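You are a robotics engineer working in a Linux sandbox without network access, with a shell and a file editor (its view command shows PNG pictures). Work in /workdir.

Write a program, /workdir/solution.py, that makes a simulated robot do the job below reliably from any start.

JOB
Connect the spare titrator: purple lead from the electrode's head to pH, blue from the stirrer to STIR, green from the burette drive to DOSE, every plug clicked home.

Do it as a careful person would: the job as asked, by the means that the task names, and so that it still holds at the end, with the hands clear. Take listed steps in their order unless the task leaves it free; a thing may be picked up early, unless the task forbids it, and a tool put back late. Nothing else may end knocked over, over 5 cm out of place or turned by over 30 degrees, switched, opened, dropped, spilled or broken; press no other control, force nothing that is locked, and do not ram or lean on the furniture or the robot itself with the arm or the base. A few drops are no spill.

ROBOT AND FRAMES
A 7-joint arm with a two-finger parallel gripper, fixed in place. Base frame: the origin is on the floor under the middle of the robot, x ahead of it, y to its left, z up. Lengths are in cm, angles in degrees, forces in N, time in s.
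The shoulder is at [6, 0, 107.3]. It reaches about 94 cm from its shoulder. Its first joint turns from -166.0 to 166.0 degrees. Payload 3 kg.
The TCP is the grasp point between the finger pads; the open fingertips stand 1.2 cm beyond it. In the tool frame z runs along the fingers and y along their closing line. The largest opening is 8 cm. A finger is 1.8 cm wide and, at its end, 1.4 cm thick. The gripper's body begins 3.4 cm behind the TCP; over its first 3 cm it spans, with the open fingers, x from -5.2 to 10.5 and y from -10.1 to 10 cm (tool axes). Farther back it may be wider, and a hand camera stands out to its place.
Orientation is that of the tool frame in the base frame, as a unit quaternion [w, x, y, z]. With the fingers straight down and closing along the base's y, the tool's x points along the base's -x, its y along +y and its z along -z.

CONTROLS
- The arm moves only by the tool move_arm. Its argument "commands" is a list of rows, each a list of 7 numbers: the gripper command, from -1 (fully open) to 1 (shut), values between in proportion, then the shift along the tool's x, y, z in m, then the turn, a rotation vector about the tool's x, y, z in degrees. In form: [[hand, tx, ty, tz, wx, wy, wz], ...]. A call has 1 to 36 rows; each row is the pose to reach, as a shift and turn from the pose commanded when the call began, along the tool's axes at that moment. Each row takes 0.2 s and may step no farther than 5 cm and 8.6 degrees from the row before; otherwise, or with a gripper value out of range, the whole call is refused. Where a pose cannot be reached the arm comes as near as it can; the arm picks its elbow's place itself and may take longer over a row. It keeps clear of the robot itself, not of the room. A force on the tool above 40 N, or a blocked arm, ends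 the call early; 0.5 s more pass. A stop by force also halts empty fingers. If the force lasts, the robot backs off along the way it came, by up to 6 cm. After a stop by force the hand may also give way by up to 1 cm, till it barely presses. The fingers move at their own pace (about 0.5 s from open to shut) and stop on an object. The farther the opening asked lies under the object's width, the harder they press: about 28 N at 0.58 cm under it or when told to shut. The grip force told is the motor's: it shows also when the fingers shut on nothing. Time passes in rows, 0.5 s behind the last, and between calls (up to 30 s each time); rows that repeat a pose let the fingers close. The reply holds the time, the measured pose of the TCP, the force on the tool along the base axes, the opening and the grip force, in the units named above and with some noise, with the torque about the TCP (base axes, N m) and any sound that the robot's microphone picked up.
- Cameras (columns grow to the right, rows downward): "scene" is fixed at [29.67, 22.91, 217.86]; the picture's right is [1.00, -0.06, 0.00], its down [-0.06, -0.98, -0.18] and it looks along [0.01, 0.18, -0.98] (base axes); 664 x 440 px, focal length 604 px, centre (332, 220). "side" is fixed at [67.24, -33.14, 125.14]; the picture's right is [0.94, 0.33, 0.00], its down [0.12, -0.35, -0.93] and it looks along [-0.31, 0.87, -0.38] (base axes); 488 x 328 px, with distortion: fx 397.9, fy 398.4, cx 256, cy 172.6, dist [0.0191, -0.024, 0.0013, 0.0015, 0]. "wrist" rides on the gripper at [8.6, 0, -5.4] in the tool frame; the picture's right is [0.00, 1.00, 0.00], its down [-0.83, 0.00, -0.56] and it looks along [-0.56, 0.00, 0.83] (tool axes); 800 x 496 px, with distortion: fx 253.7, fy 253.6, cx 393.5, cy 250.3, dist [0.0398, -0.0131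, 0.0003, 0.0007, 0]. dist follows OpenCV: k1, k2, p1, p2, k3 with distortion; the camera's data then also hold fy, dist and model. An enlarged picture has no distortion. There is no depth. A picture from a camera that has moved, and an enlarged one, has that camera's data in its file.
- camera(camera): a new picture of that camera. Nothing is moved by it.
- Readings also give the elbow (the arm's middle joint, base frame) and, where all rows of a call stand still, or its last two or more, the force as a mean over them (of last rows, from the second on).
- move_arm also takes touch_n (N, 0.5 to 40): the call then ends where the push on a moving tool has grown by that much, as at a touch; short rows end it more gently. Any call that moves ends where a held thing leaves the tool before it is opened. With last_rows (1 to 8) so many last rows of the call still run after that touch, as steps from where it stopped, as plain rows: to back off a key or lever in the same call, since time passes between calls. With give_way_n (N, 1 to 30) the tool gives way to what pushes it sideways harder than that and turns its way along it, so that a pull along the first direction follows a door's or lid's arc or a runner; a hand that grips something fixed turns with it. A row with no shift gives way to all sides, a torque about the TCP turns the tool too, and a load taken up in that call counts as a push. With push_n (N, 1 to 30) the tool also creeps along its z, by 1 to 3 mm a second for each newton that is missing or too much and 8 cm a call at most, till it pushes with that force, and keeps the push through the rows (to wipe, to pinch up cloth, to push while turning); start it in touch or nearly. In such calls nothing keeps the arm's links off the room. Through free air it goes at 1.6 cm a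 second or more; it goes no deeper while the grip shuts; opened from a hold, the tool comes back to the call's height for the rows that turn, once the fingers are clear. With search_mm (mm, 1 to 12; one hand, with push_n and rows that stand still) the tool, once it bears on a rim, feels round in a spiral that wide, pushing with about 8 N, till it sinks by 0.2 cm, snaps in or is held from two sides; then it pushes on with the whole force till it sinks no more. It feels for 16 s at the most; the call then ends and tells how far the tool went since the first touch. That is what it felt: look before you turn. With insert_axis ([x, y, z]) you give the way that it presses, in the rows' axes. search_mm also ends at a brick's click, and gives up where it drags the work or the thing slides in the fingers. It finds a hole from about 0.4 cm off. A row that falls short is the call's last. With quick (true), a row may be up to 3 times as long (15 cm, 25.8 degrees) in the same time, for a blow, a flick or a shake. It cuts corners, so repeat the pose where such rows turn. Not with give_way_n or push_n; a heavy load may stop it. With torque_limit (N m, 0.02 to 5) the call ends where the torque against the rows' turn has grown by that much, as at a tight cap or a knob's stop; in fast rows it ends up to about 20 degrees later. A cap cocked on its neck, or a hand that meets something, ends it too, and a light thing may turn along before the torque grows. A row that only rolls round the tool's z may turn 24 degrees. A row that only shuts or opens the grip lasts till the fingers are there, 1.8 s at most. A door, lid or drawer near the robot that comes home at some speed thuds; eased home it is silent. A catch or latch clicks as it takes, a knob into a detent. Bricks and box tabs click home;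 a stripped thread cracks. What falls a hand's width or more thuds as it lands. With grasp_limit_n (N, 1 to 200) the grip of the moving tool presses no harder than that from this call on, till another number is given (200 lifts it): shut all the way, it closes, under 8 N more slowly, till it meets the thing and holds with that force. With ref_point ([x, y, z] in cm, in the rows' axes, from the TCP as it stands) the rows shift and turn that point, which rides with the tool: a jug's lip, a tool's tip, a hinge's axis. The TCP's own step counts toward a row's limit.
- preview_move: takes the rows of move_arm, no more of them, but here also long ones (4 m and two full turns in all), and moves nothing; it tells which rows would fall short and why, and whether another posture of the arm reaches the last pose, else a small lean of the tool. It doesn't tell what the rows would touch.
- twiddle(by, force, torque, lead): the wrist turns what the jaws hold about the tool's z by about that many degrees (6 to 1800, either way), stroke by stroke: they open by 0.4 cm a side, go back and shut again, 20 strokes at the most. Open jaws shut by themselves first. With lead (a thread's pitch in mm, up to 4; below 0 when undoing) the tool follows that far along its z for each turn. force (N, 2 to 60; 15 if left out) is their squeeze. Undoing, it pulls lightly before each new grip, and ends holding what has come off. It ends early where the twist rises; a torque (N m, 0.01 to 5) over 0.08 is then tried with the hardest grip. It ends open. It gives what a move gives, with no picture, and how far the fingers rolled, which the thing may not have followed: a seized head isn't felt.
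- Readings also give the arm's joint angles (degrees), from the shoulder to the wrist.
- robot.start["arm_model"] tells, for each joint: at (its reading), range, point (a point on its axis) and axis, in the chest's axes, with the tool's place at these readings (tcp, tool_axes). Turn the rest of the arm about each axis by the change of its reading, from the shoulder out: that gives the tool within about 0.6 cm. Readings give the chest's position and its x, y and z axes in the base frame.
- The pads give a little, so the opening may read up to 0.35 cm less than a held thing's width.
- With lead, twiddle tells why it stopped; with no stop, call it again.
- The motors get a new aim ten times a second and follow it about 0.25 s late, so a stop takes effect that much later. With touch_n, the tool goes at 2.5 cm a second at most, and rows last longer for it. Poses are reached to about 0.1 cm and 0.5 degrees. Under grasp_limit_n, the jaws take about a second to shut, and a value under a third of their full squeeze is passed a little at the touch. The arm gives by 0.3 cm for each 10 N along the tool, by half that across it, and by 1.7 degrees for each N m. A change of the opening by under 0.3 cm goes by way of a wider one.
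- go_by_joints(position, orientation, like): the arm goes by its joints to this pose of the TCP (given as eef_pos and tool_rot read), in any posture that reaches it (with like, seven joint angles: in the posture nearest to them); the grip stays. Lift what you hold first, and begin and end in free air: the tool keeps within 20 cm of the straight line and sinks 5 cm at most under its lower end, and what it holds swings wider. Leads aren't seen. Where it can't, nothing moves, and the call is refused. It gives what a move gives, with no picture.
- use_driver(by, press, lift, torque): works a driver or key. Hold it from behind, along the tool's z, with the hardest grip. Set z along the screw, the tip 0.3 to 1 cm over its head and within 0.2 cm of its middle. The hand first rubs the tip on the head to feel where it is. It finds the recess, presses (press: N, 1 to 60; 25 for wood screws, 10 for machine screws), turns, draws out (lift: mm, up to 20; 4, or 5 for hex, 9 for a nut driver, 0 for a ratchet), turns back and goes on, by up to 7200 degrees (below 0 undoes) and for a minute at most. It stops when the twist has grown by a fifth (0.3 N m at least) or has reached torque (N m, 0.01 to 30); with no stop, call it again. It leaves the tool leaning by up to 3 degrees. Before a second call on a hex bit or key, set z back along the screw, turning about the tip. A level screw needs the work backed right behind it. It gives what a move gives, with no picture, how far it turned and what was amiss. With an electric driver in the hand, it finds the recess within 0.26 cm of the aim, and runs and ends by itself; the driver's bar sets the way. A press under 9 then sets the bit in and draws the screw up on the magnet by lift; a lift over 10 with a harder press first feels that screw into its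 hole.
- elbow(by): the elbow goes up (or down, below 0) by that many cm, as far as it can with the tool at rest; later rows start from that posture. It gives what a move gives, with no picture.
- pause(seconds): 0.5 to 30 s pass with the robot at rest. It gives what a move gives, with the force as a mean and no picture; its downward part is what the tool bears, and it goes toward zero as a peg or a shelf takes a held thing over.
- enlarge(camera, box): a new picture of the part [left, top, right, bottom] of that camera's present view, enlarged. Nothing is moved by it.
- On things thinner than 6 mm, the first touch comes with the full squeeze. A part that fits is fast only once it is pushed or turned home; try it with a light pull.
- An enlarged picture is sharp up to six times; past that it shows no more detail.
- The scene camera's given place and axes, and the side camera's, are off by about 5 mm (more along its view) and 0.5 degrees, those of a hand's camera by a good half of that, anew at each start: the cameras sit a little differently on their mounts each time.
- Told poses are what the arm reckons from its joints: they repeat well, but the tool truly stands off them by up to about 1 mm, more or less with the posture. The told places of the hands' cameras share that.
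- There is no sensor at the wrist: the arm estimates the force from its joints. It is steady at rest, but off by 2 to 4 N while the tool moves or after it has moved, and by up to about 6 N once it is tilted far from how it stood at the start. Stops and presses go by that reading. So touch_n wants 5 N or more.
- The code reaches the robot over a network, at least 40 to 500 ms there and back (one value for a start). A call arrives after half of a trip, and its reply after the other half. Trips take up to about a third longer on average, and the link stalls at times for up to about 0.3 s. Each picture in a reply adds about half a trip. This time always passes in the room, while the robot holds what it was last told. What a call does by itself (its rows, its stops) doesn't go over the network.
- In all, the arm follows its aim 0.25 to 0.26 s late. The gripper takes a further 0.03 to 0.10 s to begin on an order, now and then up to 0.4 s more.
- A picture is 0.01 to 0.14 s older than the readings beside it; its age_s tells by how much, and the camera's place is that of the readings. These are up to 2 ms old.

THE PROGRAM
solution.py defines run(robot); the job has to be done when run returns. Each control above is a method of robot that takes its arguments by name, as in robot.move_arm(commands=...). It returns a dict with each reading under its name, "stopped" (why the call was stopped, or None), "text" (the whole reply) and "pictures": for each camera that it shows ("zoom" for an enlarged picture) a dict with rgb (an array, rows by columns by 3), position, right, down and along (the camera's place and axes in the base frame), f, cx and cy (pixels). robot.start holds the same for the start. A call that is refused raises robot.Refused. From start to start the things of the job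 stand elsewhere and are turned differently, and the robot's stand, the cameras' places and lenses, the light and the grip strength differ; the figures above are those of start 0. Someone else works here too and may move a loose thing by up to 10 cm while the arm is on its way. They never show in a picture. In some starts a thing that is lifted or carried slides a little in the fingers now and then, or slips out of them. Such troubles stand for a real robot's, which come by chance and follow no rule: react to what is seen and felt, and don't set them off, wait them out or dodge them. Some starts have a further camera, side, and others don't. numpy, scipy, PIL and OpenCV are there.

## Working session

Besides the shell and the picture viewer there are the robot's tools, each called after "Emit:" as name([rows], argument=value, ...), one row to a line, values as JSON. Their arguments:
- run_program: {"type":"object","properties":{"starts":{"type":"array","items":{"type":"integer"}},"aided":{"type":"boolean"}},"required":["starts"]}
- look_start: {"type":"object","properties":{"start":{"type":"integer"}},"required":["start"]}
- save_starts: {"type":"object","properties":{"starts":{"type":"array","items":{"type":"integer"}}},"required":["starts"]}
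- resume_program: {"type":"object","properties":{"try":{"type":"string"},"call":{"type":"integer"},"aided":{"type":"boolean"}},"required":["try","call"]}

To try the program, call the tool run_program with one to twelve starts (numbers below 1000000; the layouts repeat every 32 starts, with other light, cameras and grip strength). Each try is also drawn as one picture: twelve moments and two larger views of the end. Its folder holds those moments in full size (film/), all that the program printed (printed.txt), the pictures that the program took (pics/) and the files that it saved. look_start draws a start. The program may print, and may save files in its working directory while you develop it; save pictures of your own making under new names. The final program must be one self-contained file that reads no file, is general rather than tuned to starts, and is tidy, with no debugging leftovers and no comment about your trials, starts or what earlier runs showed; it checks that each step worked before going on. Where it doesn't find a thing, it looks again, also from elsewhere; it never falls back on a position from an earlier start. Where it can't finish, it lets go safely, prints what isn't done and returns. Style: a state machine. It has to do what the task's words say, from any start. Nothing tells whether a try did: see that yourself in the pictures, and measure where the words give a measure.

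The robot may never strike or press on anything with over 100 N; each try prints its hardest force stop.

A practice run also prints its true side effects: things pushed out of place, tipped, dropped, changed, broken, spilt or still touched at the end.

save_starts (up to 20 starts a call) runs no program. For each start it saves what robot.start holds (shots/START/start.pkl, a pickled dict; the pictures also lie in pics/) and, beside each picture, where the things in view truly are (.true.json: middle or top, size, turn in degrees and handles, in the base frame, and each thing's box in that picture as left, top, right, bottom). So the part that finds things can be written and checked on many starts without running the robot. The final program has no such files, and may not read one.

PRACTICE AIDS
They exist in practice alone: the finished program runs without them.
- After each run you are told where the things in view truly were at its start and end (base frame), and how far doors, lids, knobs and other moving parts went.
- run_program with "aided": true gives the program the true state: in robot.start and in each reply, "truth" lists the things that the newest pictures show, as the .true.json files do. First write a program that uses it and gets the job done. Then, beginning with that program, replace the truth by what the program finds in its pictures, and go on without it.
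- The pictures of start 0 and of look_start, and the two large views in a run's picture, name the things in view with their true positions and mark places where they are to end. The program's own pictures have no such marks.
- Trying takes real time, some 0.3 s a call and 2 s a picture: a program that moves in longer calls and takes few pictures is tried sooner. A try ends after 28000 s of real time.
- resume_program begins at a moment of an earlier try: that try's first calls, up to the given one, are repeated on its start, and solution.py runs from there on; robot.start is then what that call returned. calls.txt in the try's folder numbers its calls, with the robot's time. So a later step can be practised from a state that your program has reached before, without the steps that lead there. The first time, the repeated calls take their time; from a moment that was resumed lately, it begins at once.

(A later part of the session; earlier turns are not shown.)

```bash
cd /workdir; cat src/80_job.py
```

```text
# ---------------------------------------------------------------- the job

LOOKOUT_HEIGHT, CARRY_HEIGHT = 27.0, 15.0
AIM = Pose([-2.3, 0, 4.2])    # where a held plug waits, seen from its socket, so that both show clearly
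TRIES_PER_SOCKET, ROUNDS = 14, 2
HOME_GAP = 0.115              # the widest gap seen between a plug and its socket that counts as none


class Job:
    """The state machine. Each state is a method that returns the next one."""

    def __init__(self, robot):
        self.arm = Arm(robot)
        self.titrator = self.bench = None
        self.socket = None                            # the socket in hand
        self.view, self.plugs = None, []              # the last look over the bench, and the loose plugs in it
        self.plug = None                              # the plug in hand
        self.taboo = None                             # if it is only to be moved: the cells where it mustn't be laid
        self.close_view = None                        # the close look down on it
        self.held = None                              # the held plug's pose in the tool frame
        self.mouth = self.home = None                 # the socket as seen from close by; the hand with the plug in it
        self.raked, self.fumbles, self.misses, self.rounds = [], 0, 0, 1
        self.unchecked, self.inspected = [], False    # sockets to be looked at; whether nothing changed since all were

    def run(self):
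        state = self.search
        while state:
            try:
                state = state()
            except self.arm.robot.Refused as refusal:
                print("A move was refused:", refusal)
                state = None if state == self.finish else self.finish

    # -- helpers

    def travel(self, goal, floor):
        """Takes the hand to a pose, round whatever stands in the way and in whichever posture reaches it."""
        arm, bench = self.arm, self.bench
        points = hand_points(arm.asked_opening)
        if self.held:
            points = np.vstack([points, self.held([[1.5, 0, 0], [0, 0, -0.8]])])
        for swivel in (0, 40, -40, None):
            if arm.move(*plan_route(bench, arm.tool, goal, points, floor)):
                return True
            if arm.stopped or swivel is None:
                return False
            for axis, least in ((UP, 9), (-bench.frame.R[:, 0], 15), (UP, 22)):
                arm.move(arm.tool.shifted(max(least - np.dot(arm.tool.p - bench.frame.p, axis), 0) * axis))
            arm.change_posture(hand_at(bench.frame, 16, 0.7 * bench.side(arm.tool), 24 if self.held else 30, 0), swivel)

    def go_to_lookout(self, side, out=10.0):
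        self.travel(hand_at(self.bench.frame, out, side, LOOKOUT_HEIGHT, 0), LOOKOUT_HEIGHT - 3)

    def holds_plug(self):
        return abs(self.arm.opening - SHAPES[self.plug.colour].width + 0.03) < 0.17

    def let_go(self):
        self.arm.set_opening(min(max(SHAPES[self.plug.colour].width, self.arm.opening) + 1.5, 8))
        self.held = None

    def come_over(self, pose, floor):
        """Brings the hand close over a pose, keeping off the devices on the way down."""
        return self.travel(pose.shifted(2.5 * UP - self.bench.frame.R[:, 0]), floor)

    def open_sockets(self):
        """The sockets that are still to be tried. An upright one has to wait for its lead's other end."""
        sockets = self.bench.sockets
        return [socket for socket in sockets if not socket.plugged and socket.tries < TRIES_PER_SOCKET
                and not (socket.upright and sum(s.plugged for s in sockets if s.colour == socket.colour) == 0)]

    def plug_for(self, socket):
        """The loose plug that serves a socket, or None. A lead's left end serves its left socket."""
        bench = self.bench
        plugs = sorted((p for p in self.plugs if p.colour == socket.colour), key=lambda p: bench.side(p.pose))
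        twin, = (s for s in bench.sockets if s.colour == socket.colour and s is not socket)
        left = bench.side(socket.pose) > bench.side(twin.pose)
        if len(plugs) == 2:
            return plugs[int(left)]
        return plugs[0] if plugs and (twin.plugged or (bench.heading(plugs[0].pose) > 0) == left) else None

    def others(self):
        return [plug for plug in self.plugs if plug is not self.plug]

    def grip(self, margin, cables=None, way=None):
        """How to take the plug in hand, for its socket or to move it; in the given way, if there is one."""
        ways = [way] if way else ways_to_plug_in(self.socket.lean) if self.taboo is None else WAYS_TO_MOVE
        return plan_grip(self.bench, self.bench.heights(margin, self.others()), self.plug, ways, cables)

    def spot(self, held):
        return plan_spot(self.bench, self.view, self.plug, self.others(), self.taboo, held)

    def stroke(self):
        strokes = (plan_rake(self.bench, self.view, self.plug, self.others(), self.raked, margin) for margin in (0.15, -0.15))
        return next(filter(None, strokes), None)

    def can_shift(self, plug, taboo):
        """Whether a plug can be picked up and laid on a better spot; makes it the plug in hand."""
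        self.plug, self.taboo = plug, taboo
        grip = self.grip(0.3)
        return bool(grip and self.spot(grip.pose.inverse() * grip.aligned))

    def make_room(self, plug, taboo):
        """The state that brings a plug out to where it can be taken, or first another out of its way; or None."""
        chart, zone = self.bench.chart, elbow_room(self.bench, plug)
        if self.can_shift(plug, taboo):
            return self.measure
        for other in self.others():
            further_out = self.bench.out(other.middle) > self.bench.out(plug.middle)
            state = further_out and zone[chart.cells(other.middle)] and self.make_room(other, chart.grown(zone, 2))
            if state:
                return state
        self.plug = plug
        return self.rake if self.stroke() else None

    def gap(self, socket):
        """The gap between a socket and its plug, as seen from where the hand is; None where no plug is seen."""
        view = self.arm.zoom(socket.pose(PLUG_ENDS), 1.0)
        mouth = refit_socket(view, socket)
        plug = fit_seated_plug(view, socket.colour, mouth)
        return plug and -mouth.local(plug.p)[0]

    # -- states

    def search(self):
        """Looks round from high up for the titrator's row of sockets."""
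        arm, height = self.arm, self.arm.tool.p[2]
        for bearing, reach, lean in ((20, 42, 5), (0, 48, 15), (45, 48, 15), (-30, 46, 10), (75, 46, 10),
                                     (20, 55, 0), (20, 35, 25), (-60, 46, 10)):
            arm.move(Pose([0, 0, height], level_axes(bearing)) * Pose([reach, 0, 0], hand_axes(lean)))
            view = arm.look()
            learn_optics(view)
            self.titrator = find_titrator(view)
            if self.titrator:
                return self.survey
        return self.finish

    def survey(self):
        """Measures the devices, the electrode's head and the bench from several sides."""
        arm, frame = self.arm, self.titrator.shifted(-SOCKET_HEIGHT * UP)
        for shift in (0, -5, 4):
            views = []
            for side, heading in ((-14, -10), (14, 10)):
                arm.move(hand_at(frame, 10, side + shift, LOOKOUT_HEIGHT, 0, heading))
                views.append(arm.look())
            faces = {"titrator": self.titrator, "stirrer": find_device(views, self.titrator, "blue"),
                     "drive": find_device(views, self.titrator, "green")}
            head = faces["stirrer"] and find_head(views[-1], faces["stirrer"])
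            if not (head and faces["drive"]):
                continue
            heads = [arm.zoom(head([1, 0, 0]), 2.5)]
            arm.move(hand_at(frame, 7, frame.local(head.p)[1] + 9 + shift / 2, LOOKOUT_HEIGHT - 3, 0, -35))
            views.append(arm.look())
            heads.append(arm.zoom(head([1, 0, 0]), 2.5))
            arm.move(hand_at(frame, 14, 12, 22, 12), hand_at(frame, 12, shift / 2, 13, 22))
            close = [arm.look()] + [arm.zoom(face([[0, y, 0] for y in FACES[name].values()]), 3.0)
                                    for name, face in faces.items()]
            faces, seen = fit_faces(views + close, faces)
            head = fit_head(heads, head)
            if head and min(seen.values()) >= 2:
                self.bench = Bench(faces, head, views)
                return self.choose
            arm.move(hand_at(frame, 12, 0, LOOKOUT_HEIGHT, 0))
        return self.finish

    def choose(self):
        """Takes up the first lead that still has an open socket."""
        if self.arm.heard("pop"):
            self.unchecked = [socket for socket in self.bench.sockets if socket.plugged]
        if self.unchecked:
            return self.check
        if not self.open_sockets():
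            return self.inspect
        self.socket, self.raked, self.fumbles = self.open_sockets()[0], [], 0
        return self.locate

    def locate(self):
        """Looks for the socket's plug, from as many places as it takes, and sees what has to be done to take it."""
        bench, socket = self.bench, self.socket
        if socket.tries >= TRIES_PER_SOCKET:
            return self.choose
        socket.tries += 1
        here = np.clip(bench.side(self.arm.tool), -14, 14)
        for side in [here] + sorted((-26, -9, 9, 28), key=lambda side: abs(side - here)):
            self.go_to_lookout(side)
            self.view = self.arm.look()
            bench.note_clutter(self.view)
            self.plugs = [plug for colour in HUES for plug in bench.find_plugs(self.view, colour)]
            wanted = self.plug_for(socket)
            for plug in self.plugs:
                at_edge = bench.inland[bench.chart.cells(plug.middle)] < SAFE_INLAND
                if at_edge and plug is not wanted and socket.tries < 4 and self.can_shift(plug, ~bench.top):
                    return self.measure
            if wanted:
                self.plug, self.taboo = wanted, None
                state = self.measure if self.grip(0.3) else self.make_room(wanted, bench.chart.around(wanted.middle, 2))
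                if state:
                    return state
        socket.tries += TRIES_PER_SOCKET // 2
        return self.locate

    def rake(self):
        """Draws a lead away from the devices with the fingertips, to make room for the hand."""
        arm, stroke = self.arm, self.stroke()
        if stroke:
            arm.asked_opening, start, end = stroke
            self.raked.append(start)
            if self.come_over(start, 20):
                arm.lower(start)
                if arm.tool.p[2] < start.p[2] + 0.6:
                    arm.move(start, end, step=1.0)
                arm.move(arm.tool * Pose([-0.3, 0, -0.5]), arm.tool.shifted(5 * UP))
        return self.locate

    def measure(self):
        """Looks down on the plug from close by, to see where it lies now and whether it lies free."""
        arm, bench, plug, grip = self.arm, self.bench, self.plug, self.grip(0.3)
        arm.asked_opening = grip.opening
        over = Pose(plug.middle + 19 * UP, level_axes(grip.aligned.heading) @ hand_axes(5))
        if not self.travel(over.shifted(max(6 - bench.out(over.p), 0) * -bench.frame.R[:, 0]), 22):
            return self.locate
        self.close_view = arm.zoom(plug.pose(PLUG_ENDS), 2.0)
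        plug.pose, seen = fit_lying_plug([self.close_view], plug.colour, plug.pose)
        if seen < 0.35:
            return self.locate
        if self.taboo is None and (lies_covered(self.close_view, plug.colour, plug.pose) or not self.grip(0.15)):
            if not self.can_shift(plug, bench.chart.around(plug.middle, 3.3)):
                self.taboo = None
        return self.grasp

    def grasp(self):
        """Comes down over the plug, sees from behind how high and level it lies, and takes it."""
        arm, plug = self.arm, self.plug
        cables = self.bench.cables(self.close_view, plug)
        grip = self.grip(0.15, cables)
        if not grip:
            return self.rake
        arm.asked_opening = grip.opening
        if not self.come_over(grip.pose, 0):
            return self.locate
        views = [self.close_view, arm.zoom(plug.pose(PLUG_ENDS), 2.0)]
        for fit in (fit_lying_plug, fit_raised_plug):
            pose, seen = fit(views, plug.colour, plug.pose)
            if seen > 0.5:
                plug.pose = pose
                grip = self.grip(-0.15, cables, grip.way) or grip
                break
        arm.asked_opening = grip.opening
        arm.lower(grip.pose)
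        if arm.tool.p[2] < grip.pose.p[2] + 0.45:
            arm.set_opening(0.0)
        if arm.asked_opening > 0 or arm.opening < 0.5 or (self.taboo is None and not self.holds_plug()):
            self.let_go()
            arm.move(arm.tool.shifted(5 * UP))
            self.fumbles += 1
            return self.locate if self.fumbles % 2 else self.rake
        crosswise = arm.opening > SHAPES[plug.colour].width + 1.0
        self.held, self.misses = arm.tool.inverse() * (plug.pose if crosswise else grip.aligned), 0
        if self.taboo is not None:
            return self.lay_down
        pitch = np.degrees(np.arctan2(-self.held.R[2, 0], self.held.R[0, 0]))
        self.held = Pose(self.held.p * [1, 0, 1], rotation([0, pitch, 0]))
        return self.carry

    def lay_down(self):
        """Lifts the held plug over the other leads and lays it on a better spot, or back where it was."""
        arm, goal = self.arm, (self.spot(self.held) or self.plug.pose) * self.held.inverse()
        arm.move(arm.tool.shifted(max(goal.p[2] + 2 - arm.tool.p[2], 0) * UP), step=1.0)
        if self.travel(goal.shifted(2 * UP), 0):
            arm.lower(goal.shifted(0.1 * UP))
        self.let_go()
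        arm.move(arm.tool.shifted(5 * UP), step=1.5)
        return self.locate

    def carry(self):
        """Brings the plug before its socket. On the way up to the electrode, a lead that lies across has to slide off."""
        if self.socket.upright and self.arm.tool.p[2] < self.bench.frame.p[2] + CARRY_HEIGHT:
            self.travel(hand_at(self.bench.frame, 12, 12, 33, 25, self.bench.heading(self.arm.tool)), 0)
        arrived = self.travel(self.socket.pose * AIM * self.held.inverse(), CARRY_HEIGHT)
        if not self.holds_plug():
            self.let_go()
            return self.locate
        return self.aim if arrived else self.put_down

    def aim(self):
        """Sees how the plug now sits in the fingers, and sets its pin before the hole."""
        arm, socket = self.arm, self.socket
        plug = arm.tool * self.held
        plug = fit_held_plug(arm.zoom(plug([[0, 0, 0], BODY_REAR]), 1.5), socket.colour, plug) or plug
        self.held, self.mouth = arm.tool.inverse() * plug, refit_socket(arm.zoom(socket.pose.p, 1.8), socket)
        for tilt, room in ((0, 0.4), (2, 0.4), (4, 0.15)):
            home = self.mouth * Pose([0, 0, 0], level_axes(0, -tilt)) * self.held.inverse()
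            if socket.lean < 29 or self.mouth.local(home(HAND_FRONT))[:, 0].max() < -room:
                break
        else:
            return self.put_down
        self.home = home
        arm.heard("snap")
        before = home.shifted(-(SHAPES[socket.colour].pin + 0.35) * self.mouth.R[:, 0])
        arm.move(before.shifted(-0.5 * self.mouth.R[:, 0]), before, step=1.5)
        if not self.holds_plug():
            self.let_go()
            return self.locate
        return self.insert

    def insert(self):
        """Slides the pin in, feeling for the hole if it meets the rim, and pushes the plug until it clicks."""
        arm, axis = self.arm, self.mouth.R[:, 0]
        gap = lambda: np.dot(self.home.p - arm.tool.p, axis)
        pin = SHAPES[self.socket.colour].pin
        if gap() > 0.7:
            arm.move(arm.tool.shifted((gap() - 0.55) * axis), step=0.25, touch_n=9)
        if gap() > pin - 0.2:
            arm.feel_in(axis, 20, 4 + 2 * self.misses)
        if gap() < pin - 0.2 and "snap" not in arm.sounds:
            arm.press(arm.tool.shifted((gap() + 0.8) * axis), 22 + 4 * self.misses, 0.12)
        if arm.heard("snap") or gap() < 0.45:
            return self.release
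        self.misses += 1
        arm.move(arm.tool.shifted((gap() - pin - 1.0) * axis), step=0.3)
        return self.carry if self.misses < 3 else self.put_down

    def release(self):
        """Lets go of the plug and draws the fingers off it."""
        self.let_go()
        self.arm.move(self.arm.tool.shifted(self.socket.pose.R @ [-0.5, 0, 5.5]))
        self.socket.plugged, self.inspected = True, False
        self.unchecked = [self.socket]
        return self.choose

    def check(self):
        """Looks across a socket, from further places if need be, to see that its plug is in and leaves no gap."""
        bench = self.bench
        socket = self.socket = self.unchecked.pop(0)
        side, gaps = bench.side(socket.pose), []
        away = 1.0 if side > 12 else -1.0
        for shift in (0, 2, -2) if socket.upright else (9 * away, -7 * away, 0):
            self.go_to_lookout(side + shift, 10.0 if socket.upright else 4.0)
            gap = self.gap(socket)
            gaps += [] if gap is None else [gap]
            if gaps and np.median(gaps) < HOME_GAP:
                return self.choose
        socket.plugged = False
        if not gaps:
            return self.choose
        self.plug = Loose(socket.colour, socket.pose * Pose([-np.median(gaps), 0, 0]))
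        return self.regrip

    def regrip(self):
        """Takes hold of a plug that sticks in its socket without being home."""
        arm, socket = self.arm, self.socket
        socket.tries += 3
        pose = grasp_of(self.plug.pose, socket.colour, socket.lean + 2, GRASP_BACK + 0.1)
        arm.asked_opening = SHAPES[socket.colour].width + 1.5
        if socket.tries < TRIES_PER_SOCKET and self.travel(pose.shifted(socket.pose.R @ [-0.5, 0, 5.5]), 22):
            arm.move(pose, step=0.6, touch_n=10)
            arm.set_opening(0.0)
            if not self.holds_plug():
                return self.release
            self.held = arm.tool.inverse() * self.plug.pose
            self.mouth, self.home, self.misses = socket.pose, socket.pose * self.held.inverse(), 0
            return self.insert
        return self.choose

    def put_down(self):
        """Has a plug that must be taken anew laid before its socket."""
        bench = self.bench
        self.plug.pose, self.taboo = bench.frame * Pose([-4.5, bench.side(self.socket.pose), 0.65]), ~bench.top
        return self.lay_down

    def inspect(self):
        """Has every plug looked at once more, since the last one was handled."""
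        if self.inspected:
            if self.rounds == ROUNDS or all(socket.plugged for socket in self.bench.sockets):
                return self.finish
            self.rounds += 1
            for socket in self.bench.sockets:
                socket.tries = 0
            return self.choose
        self.inspected = True
        plugged = [socket for socket in self.bench.sockets if socket.plugged]
        self.unchecked = sorted(plugged, key=lambda socket: self.bench.side(socket.pose))
        return self.choose

    def finish(self):
        """Ends with an empty hand, clear of everything, and tells what isn't done."""
        if self.bench is None:
            print("Not done: the devices and their sockets weren't found, so no lead is connected.")
            return None
        if self.held:
            self.let_go()
        self.go_to_lookout(-8)
        for socket in self.bench.sockets:
            if not socket.plugged:
                print(f"Not done: the {socket.colour} lead isn't home in {socket.name}.")
        return None


def run(robot):
    Job(robot).run()
```

```bash
cd /workdir; cat src/60_bench.py src/65_hand.py
```

```text
# ---------------------------------------------------------------- the bench
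# The bench frame has its origin under the titrator's middle socket, x pointing into the devices and y to the left.

# Blocks that make up each device: from x, to x, half width, height.
DEVICE_BLOCKS = {"titrator": [(0, 14.5, 9.0, 15.5)],
                 "stirrer": [(0, 13, 5.5, 9.3), (4.2, 13.5, 1.3, 19.3), (10.5, 13.5, 1.0, 23.5)],
                 "drive": [(0, 14, 5.1, 10.3), (1.0, 6.2, 2.5, 21.5), (5.5, 14, 5.1, 22.5)]}
CLUTTER_HEIGHT = 10.0
TRACE_STEP, TRACE_LENGTH = 0.5, 26.0


class Socket:
    """A socket, and how far the hand must lean back to bring a plug home in it."""

    def __init__(self, name, colour, pose, lean):
        self.name, self.colour, self.pose, self.lean = name, colour, pose, lean
        self.upright = pose.R[2, 0] < -0.5
        self.plugged, self.tries = False, 0


class Loose:
    """A plug that lies on the bench."""

    def __init__(self, colour, pose):
        self.colour, self.pose = colour, pose

    @property
    def middle(self):
        return self.pose(BODY_MIDDLE)


class Chart:
    """A top view of the bench; rows run toward the devices, columns to the left."""
    CELL = 0.15
    CORNER, EXTENT = np.array([-30.0, -54.0]), np.array([45.0, 108.0])

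    def __init__(self, frame):
        self.frame, self.shape = frame, tuple(np.round(self.EXTENT / self.CELL).astype(int))
        self.places = np.indices(self.shape).transpose(1, 2, 0) * self.CELL + self.CORNER
        self.x, self.y = self.places[..., 0], self.places[..., 1]

    def pixels(self, view, height):
        return view.project(self.frame(np.dstack([self.places, np.full(self.shape, height)])))

    def coloured(self, view, colour, height):
        pixels = self.pixels(view, height)
        return (sample(view.masks[colour], pixels) > 0.5) & view.shows(pixels)

    def cells(self, points):
        """The rows and columns under base frame points, kept within the chart."""
        cells = np.round((self.frame.local(points)[..., :2] - self.CORNER) / self.CELL).astype(int)
        return tuple(np.moveaxis(np.clip(cells, 0, np.array(self.shape) - 1), -1, 0))

    def block(self, pose, back, front, half_width):
        """The cells under a rectangle that lies along a pose's x."""
        rows, columns = self.cells(pose([[back, -half_width, 0], [front, -half_width, 0],
                                         [front, half_width, 0], [back, half_width, 0]]))
        return cv2.fillConvexPoly(np.zeros(self.shape, np.uint8), np.column_stack([columns, rows]), 1) > 0

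    def around(self, point, radius):
        """The cells within a radius of a base frame point."""
        return np.linalg.norm(self.places - self.frame.local(point)[:2], axis=2) < radius

    def disc(self, radius):
        size = 2 * int(round(radius / self.CELL)) + 1
        return cv2.getStructuringElement(cv2.MORPH_ELLIPSE, (size, size))

    def grown(self, cells, radius):
        return cv2.dilate(cells.astype(np.float32), self.disc(radius)).astype(cells.dtype)

    def thick(self, cells, radius):
        """Those parts of a mask that a disc of this radius fits into."""
        return cv2.morphologyEx(cells.astype(np.uint8), cv2.MORPH_OPEN, self.disc(radius)) > 0


class Bench:
    """The devices with their sockets, and what else stands and lies before them."""

    def __init__(self, faces, head, views):
        titrator = faces["titrator"]
        self.frame = titrator.shifted(-SOCKET_HEIGHT * UP)
        self.chart = chart = Chart(self.frame)
        on_titrator = lambda colour: titrator * Pose([0, FACES["titrator"][colour], 0])
        self.sockets = [Socket("pH", "purple", on_titrator("purple"), 29.5),
                        Socket("the electrode's head", "purple", head, 25.0),
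                        Socket("the stirrer", "blue", faces["stirrer"], 26.0),
                        Socket("STIR", "blue", on_titrator("blue"), 29.5),
                        Socket("the burette drive", "green", faces["drive"], 26.0),
                        Socket("DOSE", "green", on_titrator("green"), 29.5)]
        self.devices = np.max([chart.block(faces[name], *block[:3]) * np.float32(block[3])
                               for name, blocks in DEVICE_BLOCKS.items() for block in blocks], axis=0)
        bare, shown = zip(*(self.bare(view) for view in views))
        self.ever_bare, shown = np.any(bare, axis=0), np.any(shown, axis=0)
        rows = np.flatnonzero(self.ever_bare.sum(axis=1) > 0.5 * shown.sum(axis=1))
        columns = np.flatnonzero(self.ever_bare.sum(axis=0) > 0.25 * shown.sum(axis=0))
        self.top = np.zeros(chart.shape, bool)
        self.top[rows[0] + 2:, columns[0] + 2:columns[-1] - 1] = True
        self.depth = -chart.x[rows[0], 0]
        self.inland = cv2.distanceTransform(self.top.astype(np.uint8), cv2.DIST_L2, 3) * chart.CELL + 0.2
        self.clutter = np.zeros(chart.shape, bool)
        for view in views:
            self.note_clutter(view)

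    def side(self, pose):
        return self.frame.local(pose.p)[1]

    def out(self, point):
        """How far a point lies before the devices."""
        return -self.frame.local(point)[0]

    def heading(self, pose):
        """The heading of a plug, or of a hand with its camera behind, counted the way the wrist can turn."""
        x, y, _ = pose.R[:, 1] @ self.frame.R
        return wrap(np.degrees(np.arctan2(-x, y)) - 35) + 35

    def bare(self, view):
        """The cells that show the bare bench, and all that the view shows."""
        chart = self.chart
        pixels = chart.pixels(view, 0.0)
        shown, shade = view.shows(pixels), np.log(sample(view.rgb, pixels) + 8)
        light = shade.mean(axis=2)
        hue = shade - light[..., None]
        strip = shown & (np.abs(chart.x + 9) < 7) & (np.abs(chart.y) < 28)
        alike = np.linalg.norm(hue - np.median(hue[strip], axis=0), axis=2) < 0.09
        return shown & alike & (np.abs(light - np.median(light[strip]) + 0.1) < 0.5), shown

    def leads(self, view, height):
        """The cells under anything that has a lead's colour, if it lies at this height."""
        return np.any([self.chart.coloured(view, colour, height) for colour in HUES], axis=0)

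    def cables(self, view, plug):
        """The cells under cables, on the bench or a little over it, but for a plug and its own tail."""
        chart = self.chart
        own = chart.block(plug.pose, -7, 1.8, SHAPES[plug.colour].width / 2 + 0.6)
        return np.any([chart.coloured(view, colour, height) & ~(own & (colour == plug.colour))
                       for colour in HUES for height in (CABLE_RADIUS, 1.0)], axis=0)

    def note_clutter(self, view):
        """Notes what stands on the bench besides the leads, where the devices don't hide it."""
        chart = self.chart
        bare, shown = self.bare(view)
        self.ever_bare |= bare
        leads = chart.grown(self.leads(view, 0.0), 0.45)
        other = self.top & ~bare & ~leads & ((chart.x < -0.8) | ~self.ever_bare) & (self.devices == 0)
        self.clutter = np.where(shown, chart.thick(other & shown, 0.9), self.clutter)

    def heights(self, margin, plugs=()):
        """How high things stand over each cell, with a margin round these loose plugs and a wider one round the rest."""
        chart = self.chart
        fixed = [self.devices, self.clutter * np.float32(CLUTTER_HEIGHT)]
        fixed += [chart.block(socket.pose, -4, 0, 0.9) * np.float32(SOCKET_HEIGHT + 0.8)
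                  for socket in self.sockets if socket.plugged and not socket.upright]
        loose = [np.zeros_like(self.devices)]
        loose += [chart.block(plug.pose, -3.7, 0.9, SHAPES[plug.colour].width / 2) * np.float32(1.3) for plug in plugs]
        return np.maximum(chart.grown(np.max(fixed, axis=0), margin + 0.3), chart.grown(np.max(loose, axis=0), max(margin, 0)))

    def clears(self, heights, points):
        return bool(np.all(points[:, 2] - self.frame.p[2] > heights[self.chart.cells(points)]))

    def plug_patches(self, view, colour):
        """Poses, up to their sense, for the patches of a colour that are as thick as a plug."""
        chart, height = self.chart, SHAPES[colour].height / 2
        cells = chart.thick(chart.coloured(view, colour, height) & (self.devices == 0), 0.45)
        count, labels, stats, _ = cv2.connectedComponentsWithStats(cells.astype(np.uint8))
        seats = view.project([socket.pose(BODY_MIDDLE) for socket in self.sockets if socket.colour == colour])
        for label in range(1, count):
            if 1.3 < stats[label, cv2.CC_STAT_AREA] * chart.CELL ** 2 < 13:
                places = chart.places[labels == label]
                axis = np.linalg.eigh(np.cov(places.T))[1][:, 1]
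                middle = self.frame * Pose([*places.mean(axis=0), height], level_axes(np.degrees(np.arctan2(*axis[::-1]))))
                if np.linalg.norm(seats - view.project(middle.p), axis=1).min() > 1.5 * view.scale(middle.p):
                    yield middle * Pose(-BODY_MIDDLE)

    def find_plugs(self, view, colour):
        """The plugs of a colour that lie on the bench, the surest first."""
        found = []
        for guess in self.plug_patches(view, colour):
            pose, seen = fit_lying_plug([view], colour, guess)
            evidence, pose = max(((tail_evidence(view, colour, p), p) for p in (pose, turned_round(pose))),
                                 key=lambda sense: sense[0])
            if seen > 0.3 and evidence > 1.1 and self.chart.grown(self.top, 2.5)[self.chart.cells(pose.p)]:
                found.append((seen + evidence, pose))
        return [Loose(colour, pose) for _, pose in sorted(found, key=lambda plug: -plug[0])][:2]

    def trace_lead(self, view, plug):
        """Bench x and y along a loose plug and the stretch of its cable that follows, from its front on."""
        own = cv2.GaussianBlur(self.chart.coloured(view, plug.colour, CABLE_RADIUS).astype(np.float32), (0, 0), 1.3)
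        path = [self.frame.local(plug.pose([-back, 0, 0]))[:2] for back in np.arange(0, 4.6, TRACE_STEP)]
        heading, lost = np.radians(plug.pose.heading - self.frame.heading + 180), 0
        bends = np.radians(np.arange(-24, 25, 3))[:, None]
        while len(path) * TRACE_STEP < TRACE_LENGTH and lost < 5:
            angles = heading + bends * [1, 1.3, 1.5, 1.6]
            ahead = path[-1] + TRACE_STEP * np.cumsum(np.dstack([np.cos(angles), np.sin(angles)]), axis=1)
            support = sample(own, ((ahead - Chart.CORNER) / Chart.CELL)[..., ::-1])
            best = np.argmax(support.mean(axis=1) - 0.15 * np.abs(bends[:, 0]))
            heading, lost = angles[best, 0], 0 if support[best, 0] > 0.15 else lost + 1
            path.append(ahead[best, 0])
        return np.array(path[:len(path) - lost])


# ---------------------------------------------------------------- planning for the hand

GRASP_BACK = 2.6      # from a plug's front face to the TCP
GRASP_SPARE = 0.6     # how much wider than the plug the fingers come down: too little for a cable to get between
SKEW_SLIP = 0.013     # how far a plug slides forward for each degree that the shutting fingers turn it
LOW_GAP = 0.14        # from the bench to the fingertips, for a deep grip or to catch a cable
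HIGH_GAP = 0.44       # and where they are to pass over cables
SAFE_INLAND = 3.0     # a plug nearer than this to the bench's edge is in danger of falling
FINGER_THICKNESS = 1.4


def prism(profile, half_width):
    """Points on a part of the hand that has this profile in the tool's x and z."""
    corners = np.array(profile, float)
    rim = np.vstack([np.linspace(a, b, int(np.linalg.norm(b - a)) + 1, endpoint=False)
                     for a, b in zip(corners, np.roll(corners, -1, axis=0))])
    return np.array([[x, y, z] for y in np.linspace(-half_width, half_width, int(2.5 * half_width) + 2) for x, z in rim])


HAND_FRONT = prism([(-5.2, -4.65), (-2.9, -4.65), (-2.9, -8.4), (-5.2, -8.4)], 1.4)
HAND = np.vstack([HAND_FRONT,
                  prism([(-1.7, -3.4), (1.7, -3.4), (3.0, -11), (-3.0, -11)], 10.1),
                  prism([(-4.6, -11), (4.6, -11), (4.6, -22), (-4.6, -22)], 9.0),
                  prism([(7.45, -6.2), (9.45, -4.85), (11.1, -7.0), (9.1, -8.5), (3.0, -10.0)], 1.3)])
FINGER_PROFILE = [(-0.86, 0.95), (-0.6, 1.2), (0.6, 1.2), (0.86, 0.95), (1.0, -3.4), (-1.0, -3.4)]


@lru_cache
def hand_points(opening, closing=False):
    """Points on the hand; when it is closing, also on all that its fingers pass through."""
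    if closing:
        return np.vstack([HAND, prism(FINGER_PROFILE, opening / 2 + FINGER_THICKNESS)])
    finger = prism(FINGER_PROFILE, FINGER_THICKNESS / 2)
    return np.vstack([HAND] + [finger + [0, side * (opening + FINGER_THICKNESS) / 2, 0] for side in (-1, 1)])


def tip_drop(lean):
    """How far the fingertips reach below the TCP."""
    return max(z * np.cos(np.radians(lean)) + x * np.sin(np.radians(lean)) for x, z in FINGER_PROFILE) + 0.03


def hand_at(frame, out, side, height, lean, heading=0.0):
    """A pose of the hand before the devices."""
    return frame * Pose([-out, side, height], level_axes(heading) @ hand_axes(lean))


def grasp_of(plug, colour, lean, back=GRASP_BACK):
    """The hand's pose for holding a plug."""
    return plug * Pose([-back, 0, LOW_GAP + tip_drop(lean) - SHAPES[colour].height / 2], hand_axes(lean))


# A way to take a lying plug: the hand's lean, its skew to the plug, how far back it holds it,
# whether it takes no heed of the plug's dip, and whether it comes from the pin's end.
Way = namedtuple("Way", "lean skew back level backward")
WAYS_TO_MOVE = [Way(lean, skew, back + SKEW_SLIP * skew, True, backward)
                for backward in (False, True) for back in (1.7, 0.8, 2.4)
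                for skew in (0, 15, 30, 40, 48, 55) for lean in (26, 10) if back == 1.7 or skew <= 30]
EASY_WAYS_TO_MOVE = [way for way in WAYS_TO_MOVE if way.skew <= 30 and not way.backward]


def ways_to_plug_in(lean):
    return [Way(lean, skew, GRASP_BACK, level, False) for skew in (0, 8, 16, 24) for level in (False, True)]


class Grip:
    """The hand's pose and opening for taking a plug. Fingers that come down askew turn it into line as they shut."""

    def __init__(self, bench, plug, way, cables):
        lying = Pose(plug.pose.p, level_axes(plug.pose.heading)) if way.level else plug.pose
        lying = turned_round(lying) if way.backward else lying
        slant, skew = np.radians(way.skew), -np.copysign(way.skew, bench.heading(lying))
        aligned = lying * Pose([SKEW_SLIP * way.skew - way.back, 0, 0], level_axes(skew)) * Pose([way.back, 0, 0])
        self.way = way
        self.opening = SHAPES[plug.colour].width / np.cos(slant) + 1.8 * np.tan(slant) + GRASP_SPARE
        self.aligned = turned_round(aligned) if way.backward else aligned
        sweep = np.linspace(-1, 1, 41) * (self.opening / 2 + FINGER_THICKNESS + 0.1)
        swept = aligned([[x - way.back, y, 0] for x in (-0.5, 0, 0.5, 1) for y in sweep])
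        gap = HIGH_GAP if cables is not None and cables[bench.chart.cells(swept)].any() else LOW_GAP
        pose = grasp_of(aligned, plug.colour, way.lean, way.back)
        lowest = pose([[x, 0, z] for x, z in FINGER_PROFILE])[:, 2].min() - bench.frame.p[2]
        self.pose = pose.shifted(max(gap - lowest, 0) * UP)


def plan_grip(bench, heights, plug, ways, cables=None):
    """A grip in the first of these ways that the hand has room for, or None."""
    for way in ways:
        grip = Grip(bench, plug, way, cables)
        points = grip.pose(hand_points(round(grip.opening, 1), closing=True))
        if bench.heading(grip.pose) > -125 and bench.clears(heights, points):
            return grip
    return None


def elbow_room(bench, plug):
    """The cells that have to be free of other plugs before a plug is drawn out from the devices."""
    chart, out = bench.chart, bench.out(plug.middle)
    beside = np.abs(chart.y - bench.frame.local(plug.middle)[1]) < 5.2
    return beside & (-chart.x > out) & (-chart.x < max(out, 8) + 5)


def plan_spot(bench, view, plug, others, taboo, held):
    """The nearest pose in which to lay a plug so that it is safe and can be taken for its socket, or None.

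    It is laid with its pin turned toward the devices, as its cable turns it half way back.
    """
    chart, heights, cables = bench.chart, bench.heights(0.8, others), bench.cables(view, plug)
    x, y, _ = bench.frame.local(plug.middle)
    heading, spots = bench.heading(plug.pose), []
    lying = lambda place, angle: bench.frame * Pose([*place, 0.65], level_axes(angle)) * Pose(-BODY_MIDDLE)
    for dx, dy in itertools.product(np.arange(-10, 8.0), np.arange(-7, 8.0)):
        cell = chart.cells(bench.frame([x + dx, y + dy, 0]))
        if bench.inland[cell] > SAFE_INLAND + 1.7 and not taboo[cell]:
            limit = np.interp(-x - dx, [10, 14], [62, 90])
            spot = lying((x + dx, y + dy), np.clip(heading, -limit, limit))
            under = cables[chart.cells(spot([[a, b, 0] for a in (-3, -2, -1, 0) for b in np.arange(-2, 2.1, 0.25)]))]
            stretch = dy * np.sin(np.radians(heading))
            spots.append((np.hypot(dx, dy) + 2 * max(stretch, 0) + 2.5 * under.any(), (x + dx, y + dy), spot))
    relaxed = np.copysign(min(abs(heading) + 10, 98), heading)
    for _, place, spot in sorted(spots, key=lambda spot: spot[0]):
        if (bench.clears(heights, (spot * held.inverse())(hand_points(4.0, closing=True)))
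                and plan_grip(bench, heights, Loose(plug.colour, lying(place, relaxed)), ways_to_plug_in(29.5))):
            return spot
    return None


def between(start, end, count):
    """Poses spread evenly along a straight move."""
    spin = rotation_vector(start.R.T @ end.R)
    return [Pose(start.p + (end.p - start.p) * s, start.R @ rotation(spin * s)) for s in np.arange(1, count + 1) / count]


def rake_starts(bench, heights, lead):
    """Poses in which a fingertip stands right behind a lead, as (cost, opening, pose, index of the lead's point)."""
    radii = np.interp(TRACE_STEP * np.arange(len(lead)), [BODY_LENGTH, BODY_LENGTH + SLEEVE_LENGTH], [1.1, CABLE_RADIUS])
    for index in range(2, len(lead) - 2, 2):
        run = lead[index + 2] - lead[index - 2]
        if abs(run[1]) < 0.6 * np.linalg.norm(run):
            continue
        nearby = np.abs(np.arange(len(lead)) - index) < 9
        for opening, finger in ((0.0, 0), (3.0, -1), (3.0, 1), (7.6, -1), (7.6, 1)):
            touched = nearby & (np.abs(lead[:, 1] - lead[index, 1]) < (0.8 if finger else 1.5))
            innermost = np.max(lead[touched, 0] + radii[touched])
            for (cost, spare, lean), heading in itertools.product(((0, 0.8, 27), (1.5, 0.4, 27), (3, 0.4, 33)), (0, -15, 15)):
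                tip = hand_at(bench.frame, -innermost - spare, lead[index, 1], LOW_GAP + tip_drop(lean), lean, heading)
                pose = tip * Pose([0, -finger * (opening + FINGER_THICKNESS) / 2, 0])
                if bench.clears(heights, pose(hand_points(opening))):
                    yield cost + abs(heading) / 6 + opening / 5, opening, pose, index
                    break


def raked(bench, plug, hook, reach):
    """Where a plug will lie when its lead, at reach from its front, is drawn out to hook (bench x and y)."""
    heading = bench.heading(plug.pose)
    angle = max(90 - 6 * (reach - 4), 25)
    angle = np.copysign(min(angle, abs(heading)) if reach > 4 else angle, heading)
    chord = level_axes((angle + np.copysign(90, heading)) / 2 if reach > 4 else angle)[:2, 0]
    return Loose(plug.colour, bench.frame * Pose([*(hook + reach * chord), 0.65], level_axes(angle)))


def plan_rake(bench, view, plug, others, earlier, margin):
    """A stroke of the fingertips that draws a plug to where it can be taken: (opening, start, end), or None.

    It keeps the fingertips off cables and other plugs, and away from the starts of earlier strokes.
    """
    chart, outward = bench.chart, -bench.frame.R[:, 0]
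    crowded, fixed = bench.heights(margin, others), bench.heights(margin)
    roomy = np.maximum(bench.heights(0.9), crowded)
    lead, cables = bench.trace_lead(view, plug), bench.leads(view, CABLE_RADIUS)
    best, least = None, np.inf
    for cost, opening, start, index in rake_starts(bench, crowded, lead):
        tips = start([[0.6, side * (opening / 2 + y), 1.2] for side in (-1, 1) for y in (0.1, 0.7, 1.3)])
        gaps = bench.frame.local(tips)[:, None, :2] - lead
        caught = np.flatnonzero(np.any((np.abs(gaps[..., 1]) < 0.3) & (np.abs(gaps[..., 0] - 1.5) < 1.5), axis=0))
        index = min([index, *caught])
        reach = TRACE_STEP * index
        cost += (0.6 * abs(reach - 6.5) + 6 * np.any(cables[chart.cells(tips)])
                 + 5 * sum(np.linalg.norm(start.p - pose.p) < 2 for pose in earlier))
        slack, points = bench.frame.local(start.p)[0] - lead[index, 0], hand_points(opening)
        for length in np.arange(1.0, bench.depth - 5.5 + bench.frame.local(start.p)[0], 1.0):
            end = start.shifted(length * outward)
            if cost + 0.2 * length > least or not bench.clears(fixed, end(points)):
                break
            if length > slack + 2:
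                goal = raked(bench, plug, lead[index] - [length - slack + 0.7, 0], reach)
                doubt = 0 if plan_grip(bench, roomy, goal, EASY_WAYS_TO_MOVE) else 8 + 0.5 * abs(bench.frame.local(end.p)[0] + 14)
                total = cost + 0.2 * length + doubt + 3 * (not bench.clears(crowded, end(points)))
                if total < least:
                    best, least = (opening, start, end), total
    return best


def plan_route(bench, start, goal, points, floor):
    """Stations from one pose of the hand to another: the lowest clear way, at floor's height or more."""
    heights, frame = bench.heights(0.7), bench.frame

    def moved(pose, out, height):
        x, y, z = frame.local(pose.p)
        return Pose(frame([min(x, -out), y, max(z, height)]), pose.R)

    lean = lambda pose: np.degrees(np.arctan2(-pose.R[2, 0], -pose.R[2, 2]))
    halfway = frame.R @ level_axes((bench.heading(start) + bench.heading(goal)) / 2) @ hand_axes((lean(start) + lean(goal)) / 2)
    for height, out in itertools.product([floor] + [h for h in (16, 22, 28, 34) if h > floor], (-np.inf, 8, 13)):
        first, last = moved(start, out, height), moved(goal, out, height)
        middle = Pose((first.p + last.p) / 2, halfway)
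        if all(bench.clears(heights + 0.5, pose(points)) for pose in between(first, middle, 10) + between(middle, last, 10)):
            break
    return [moved(start, -np.inf, height), first, middle, last, moved(goal, -np.inf, height), goal]
```

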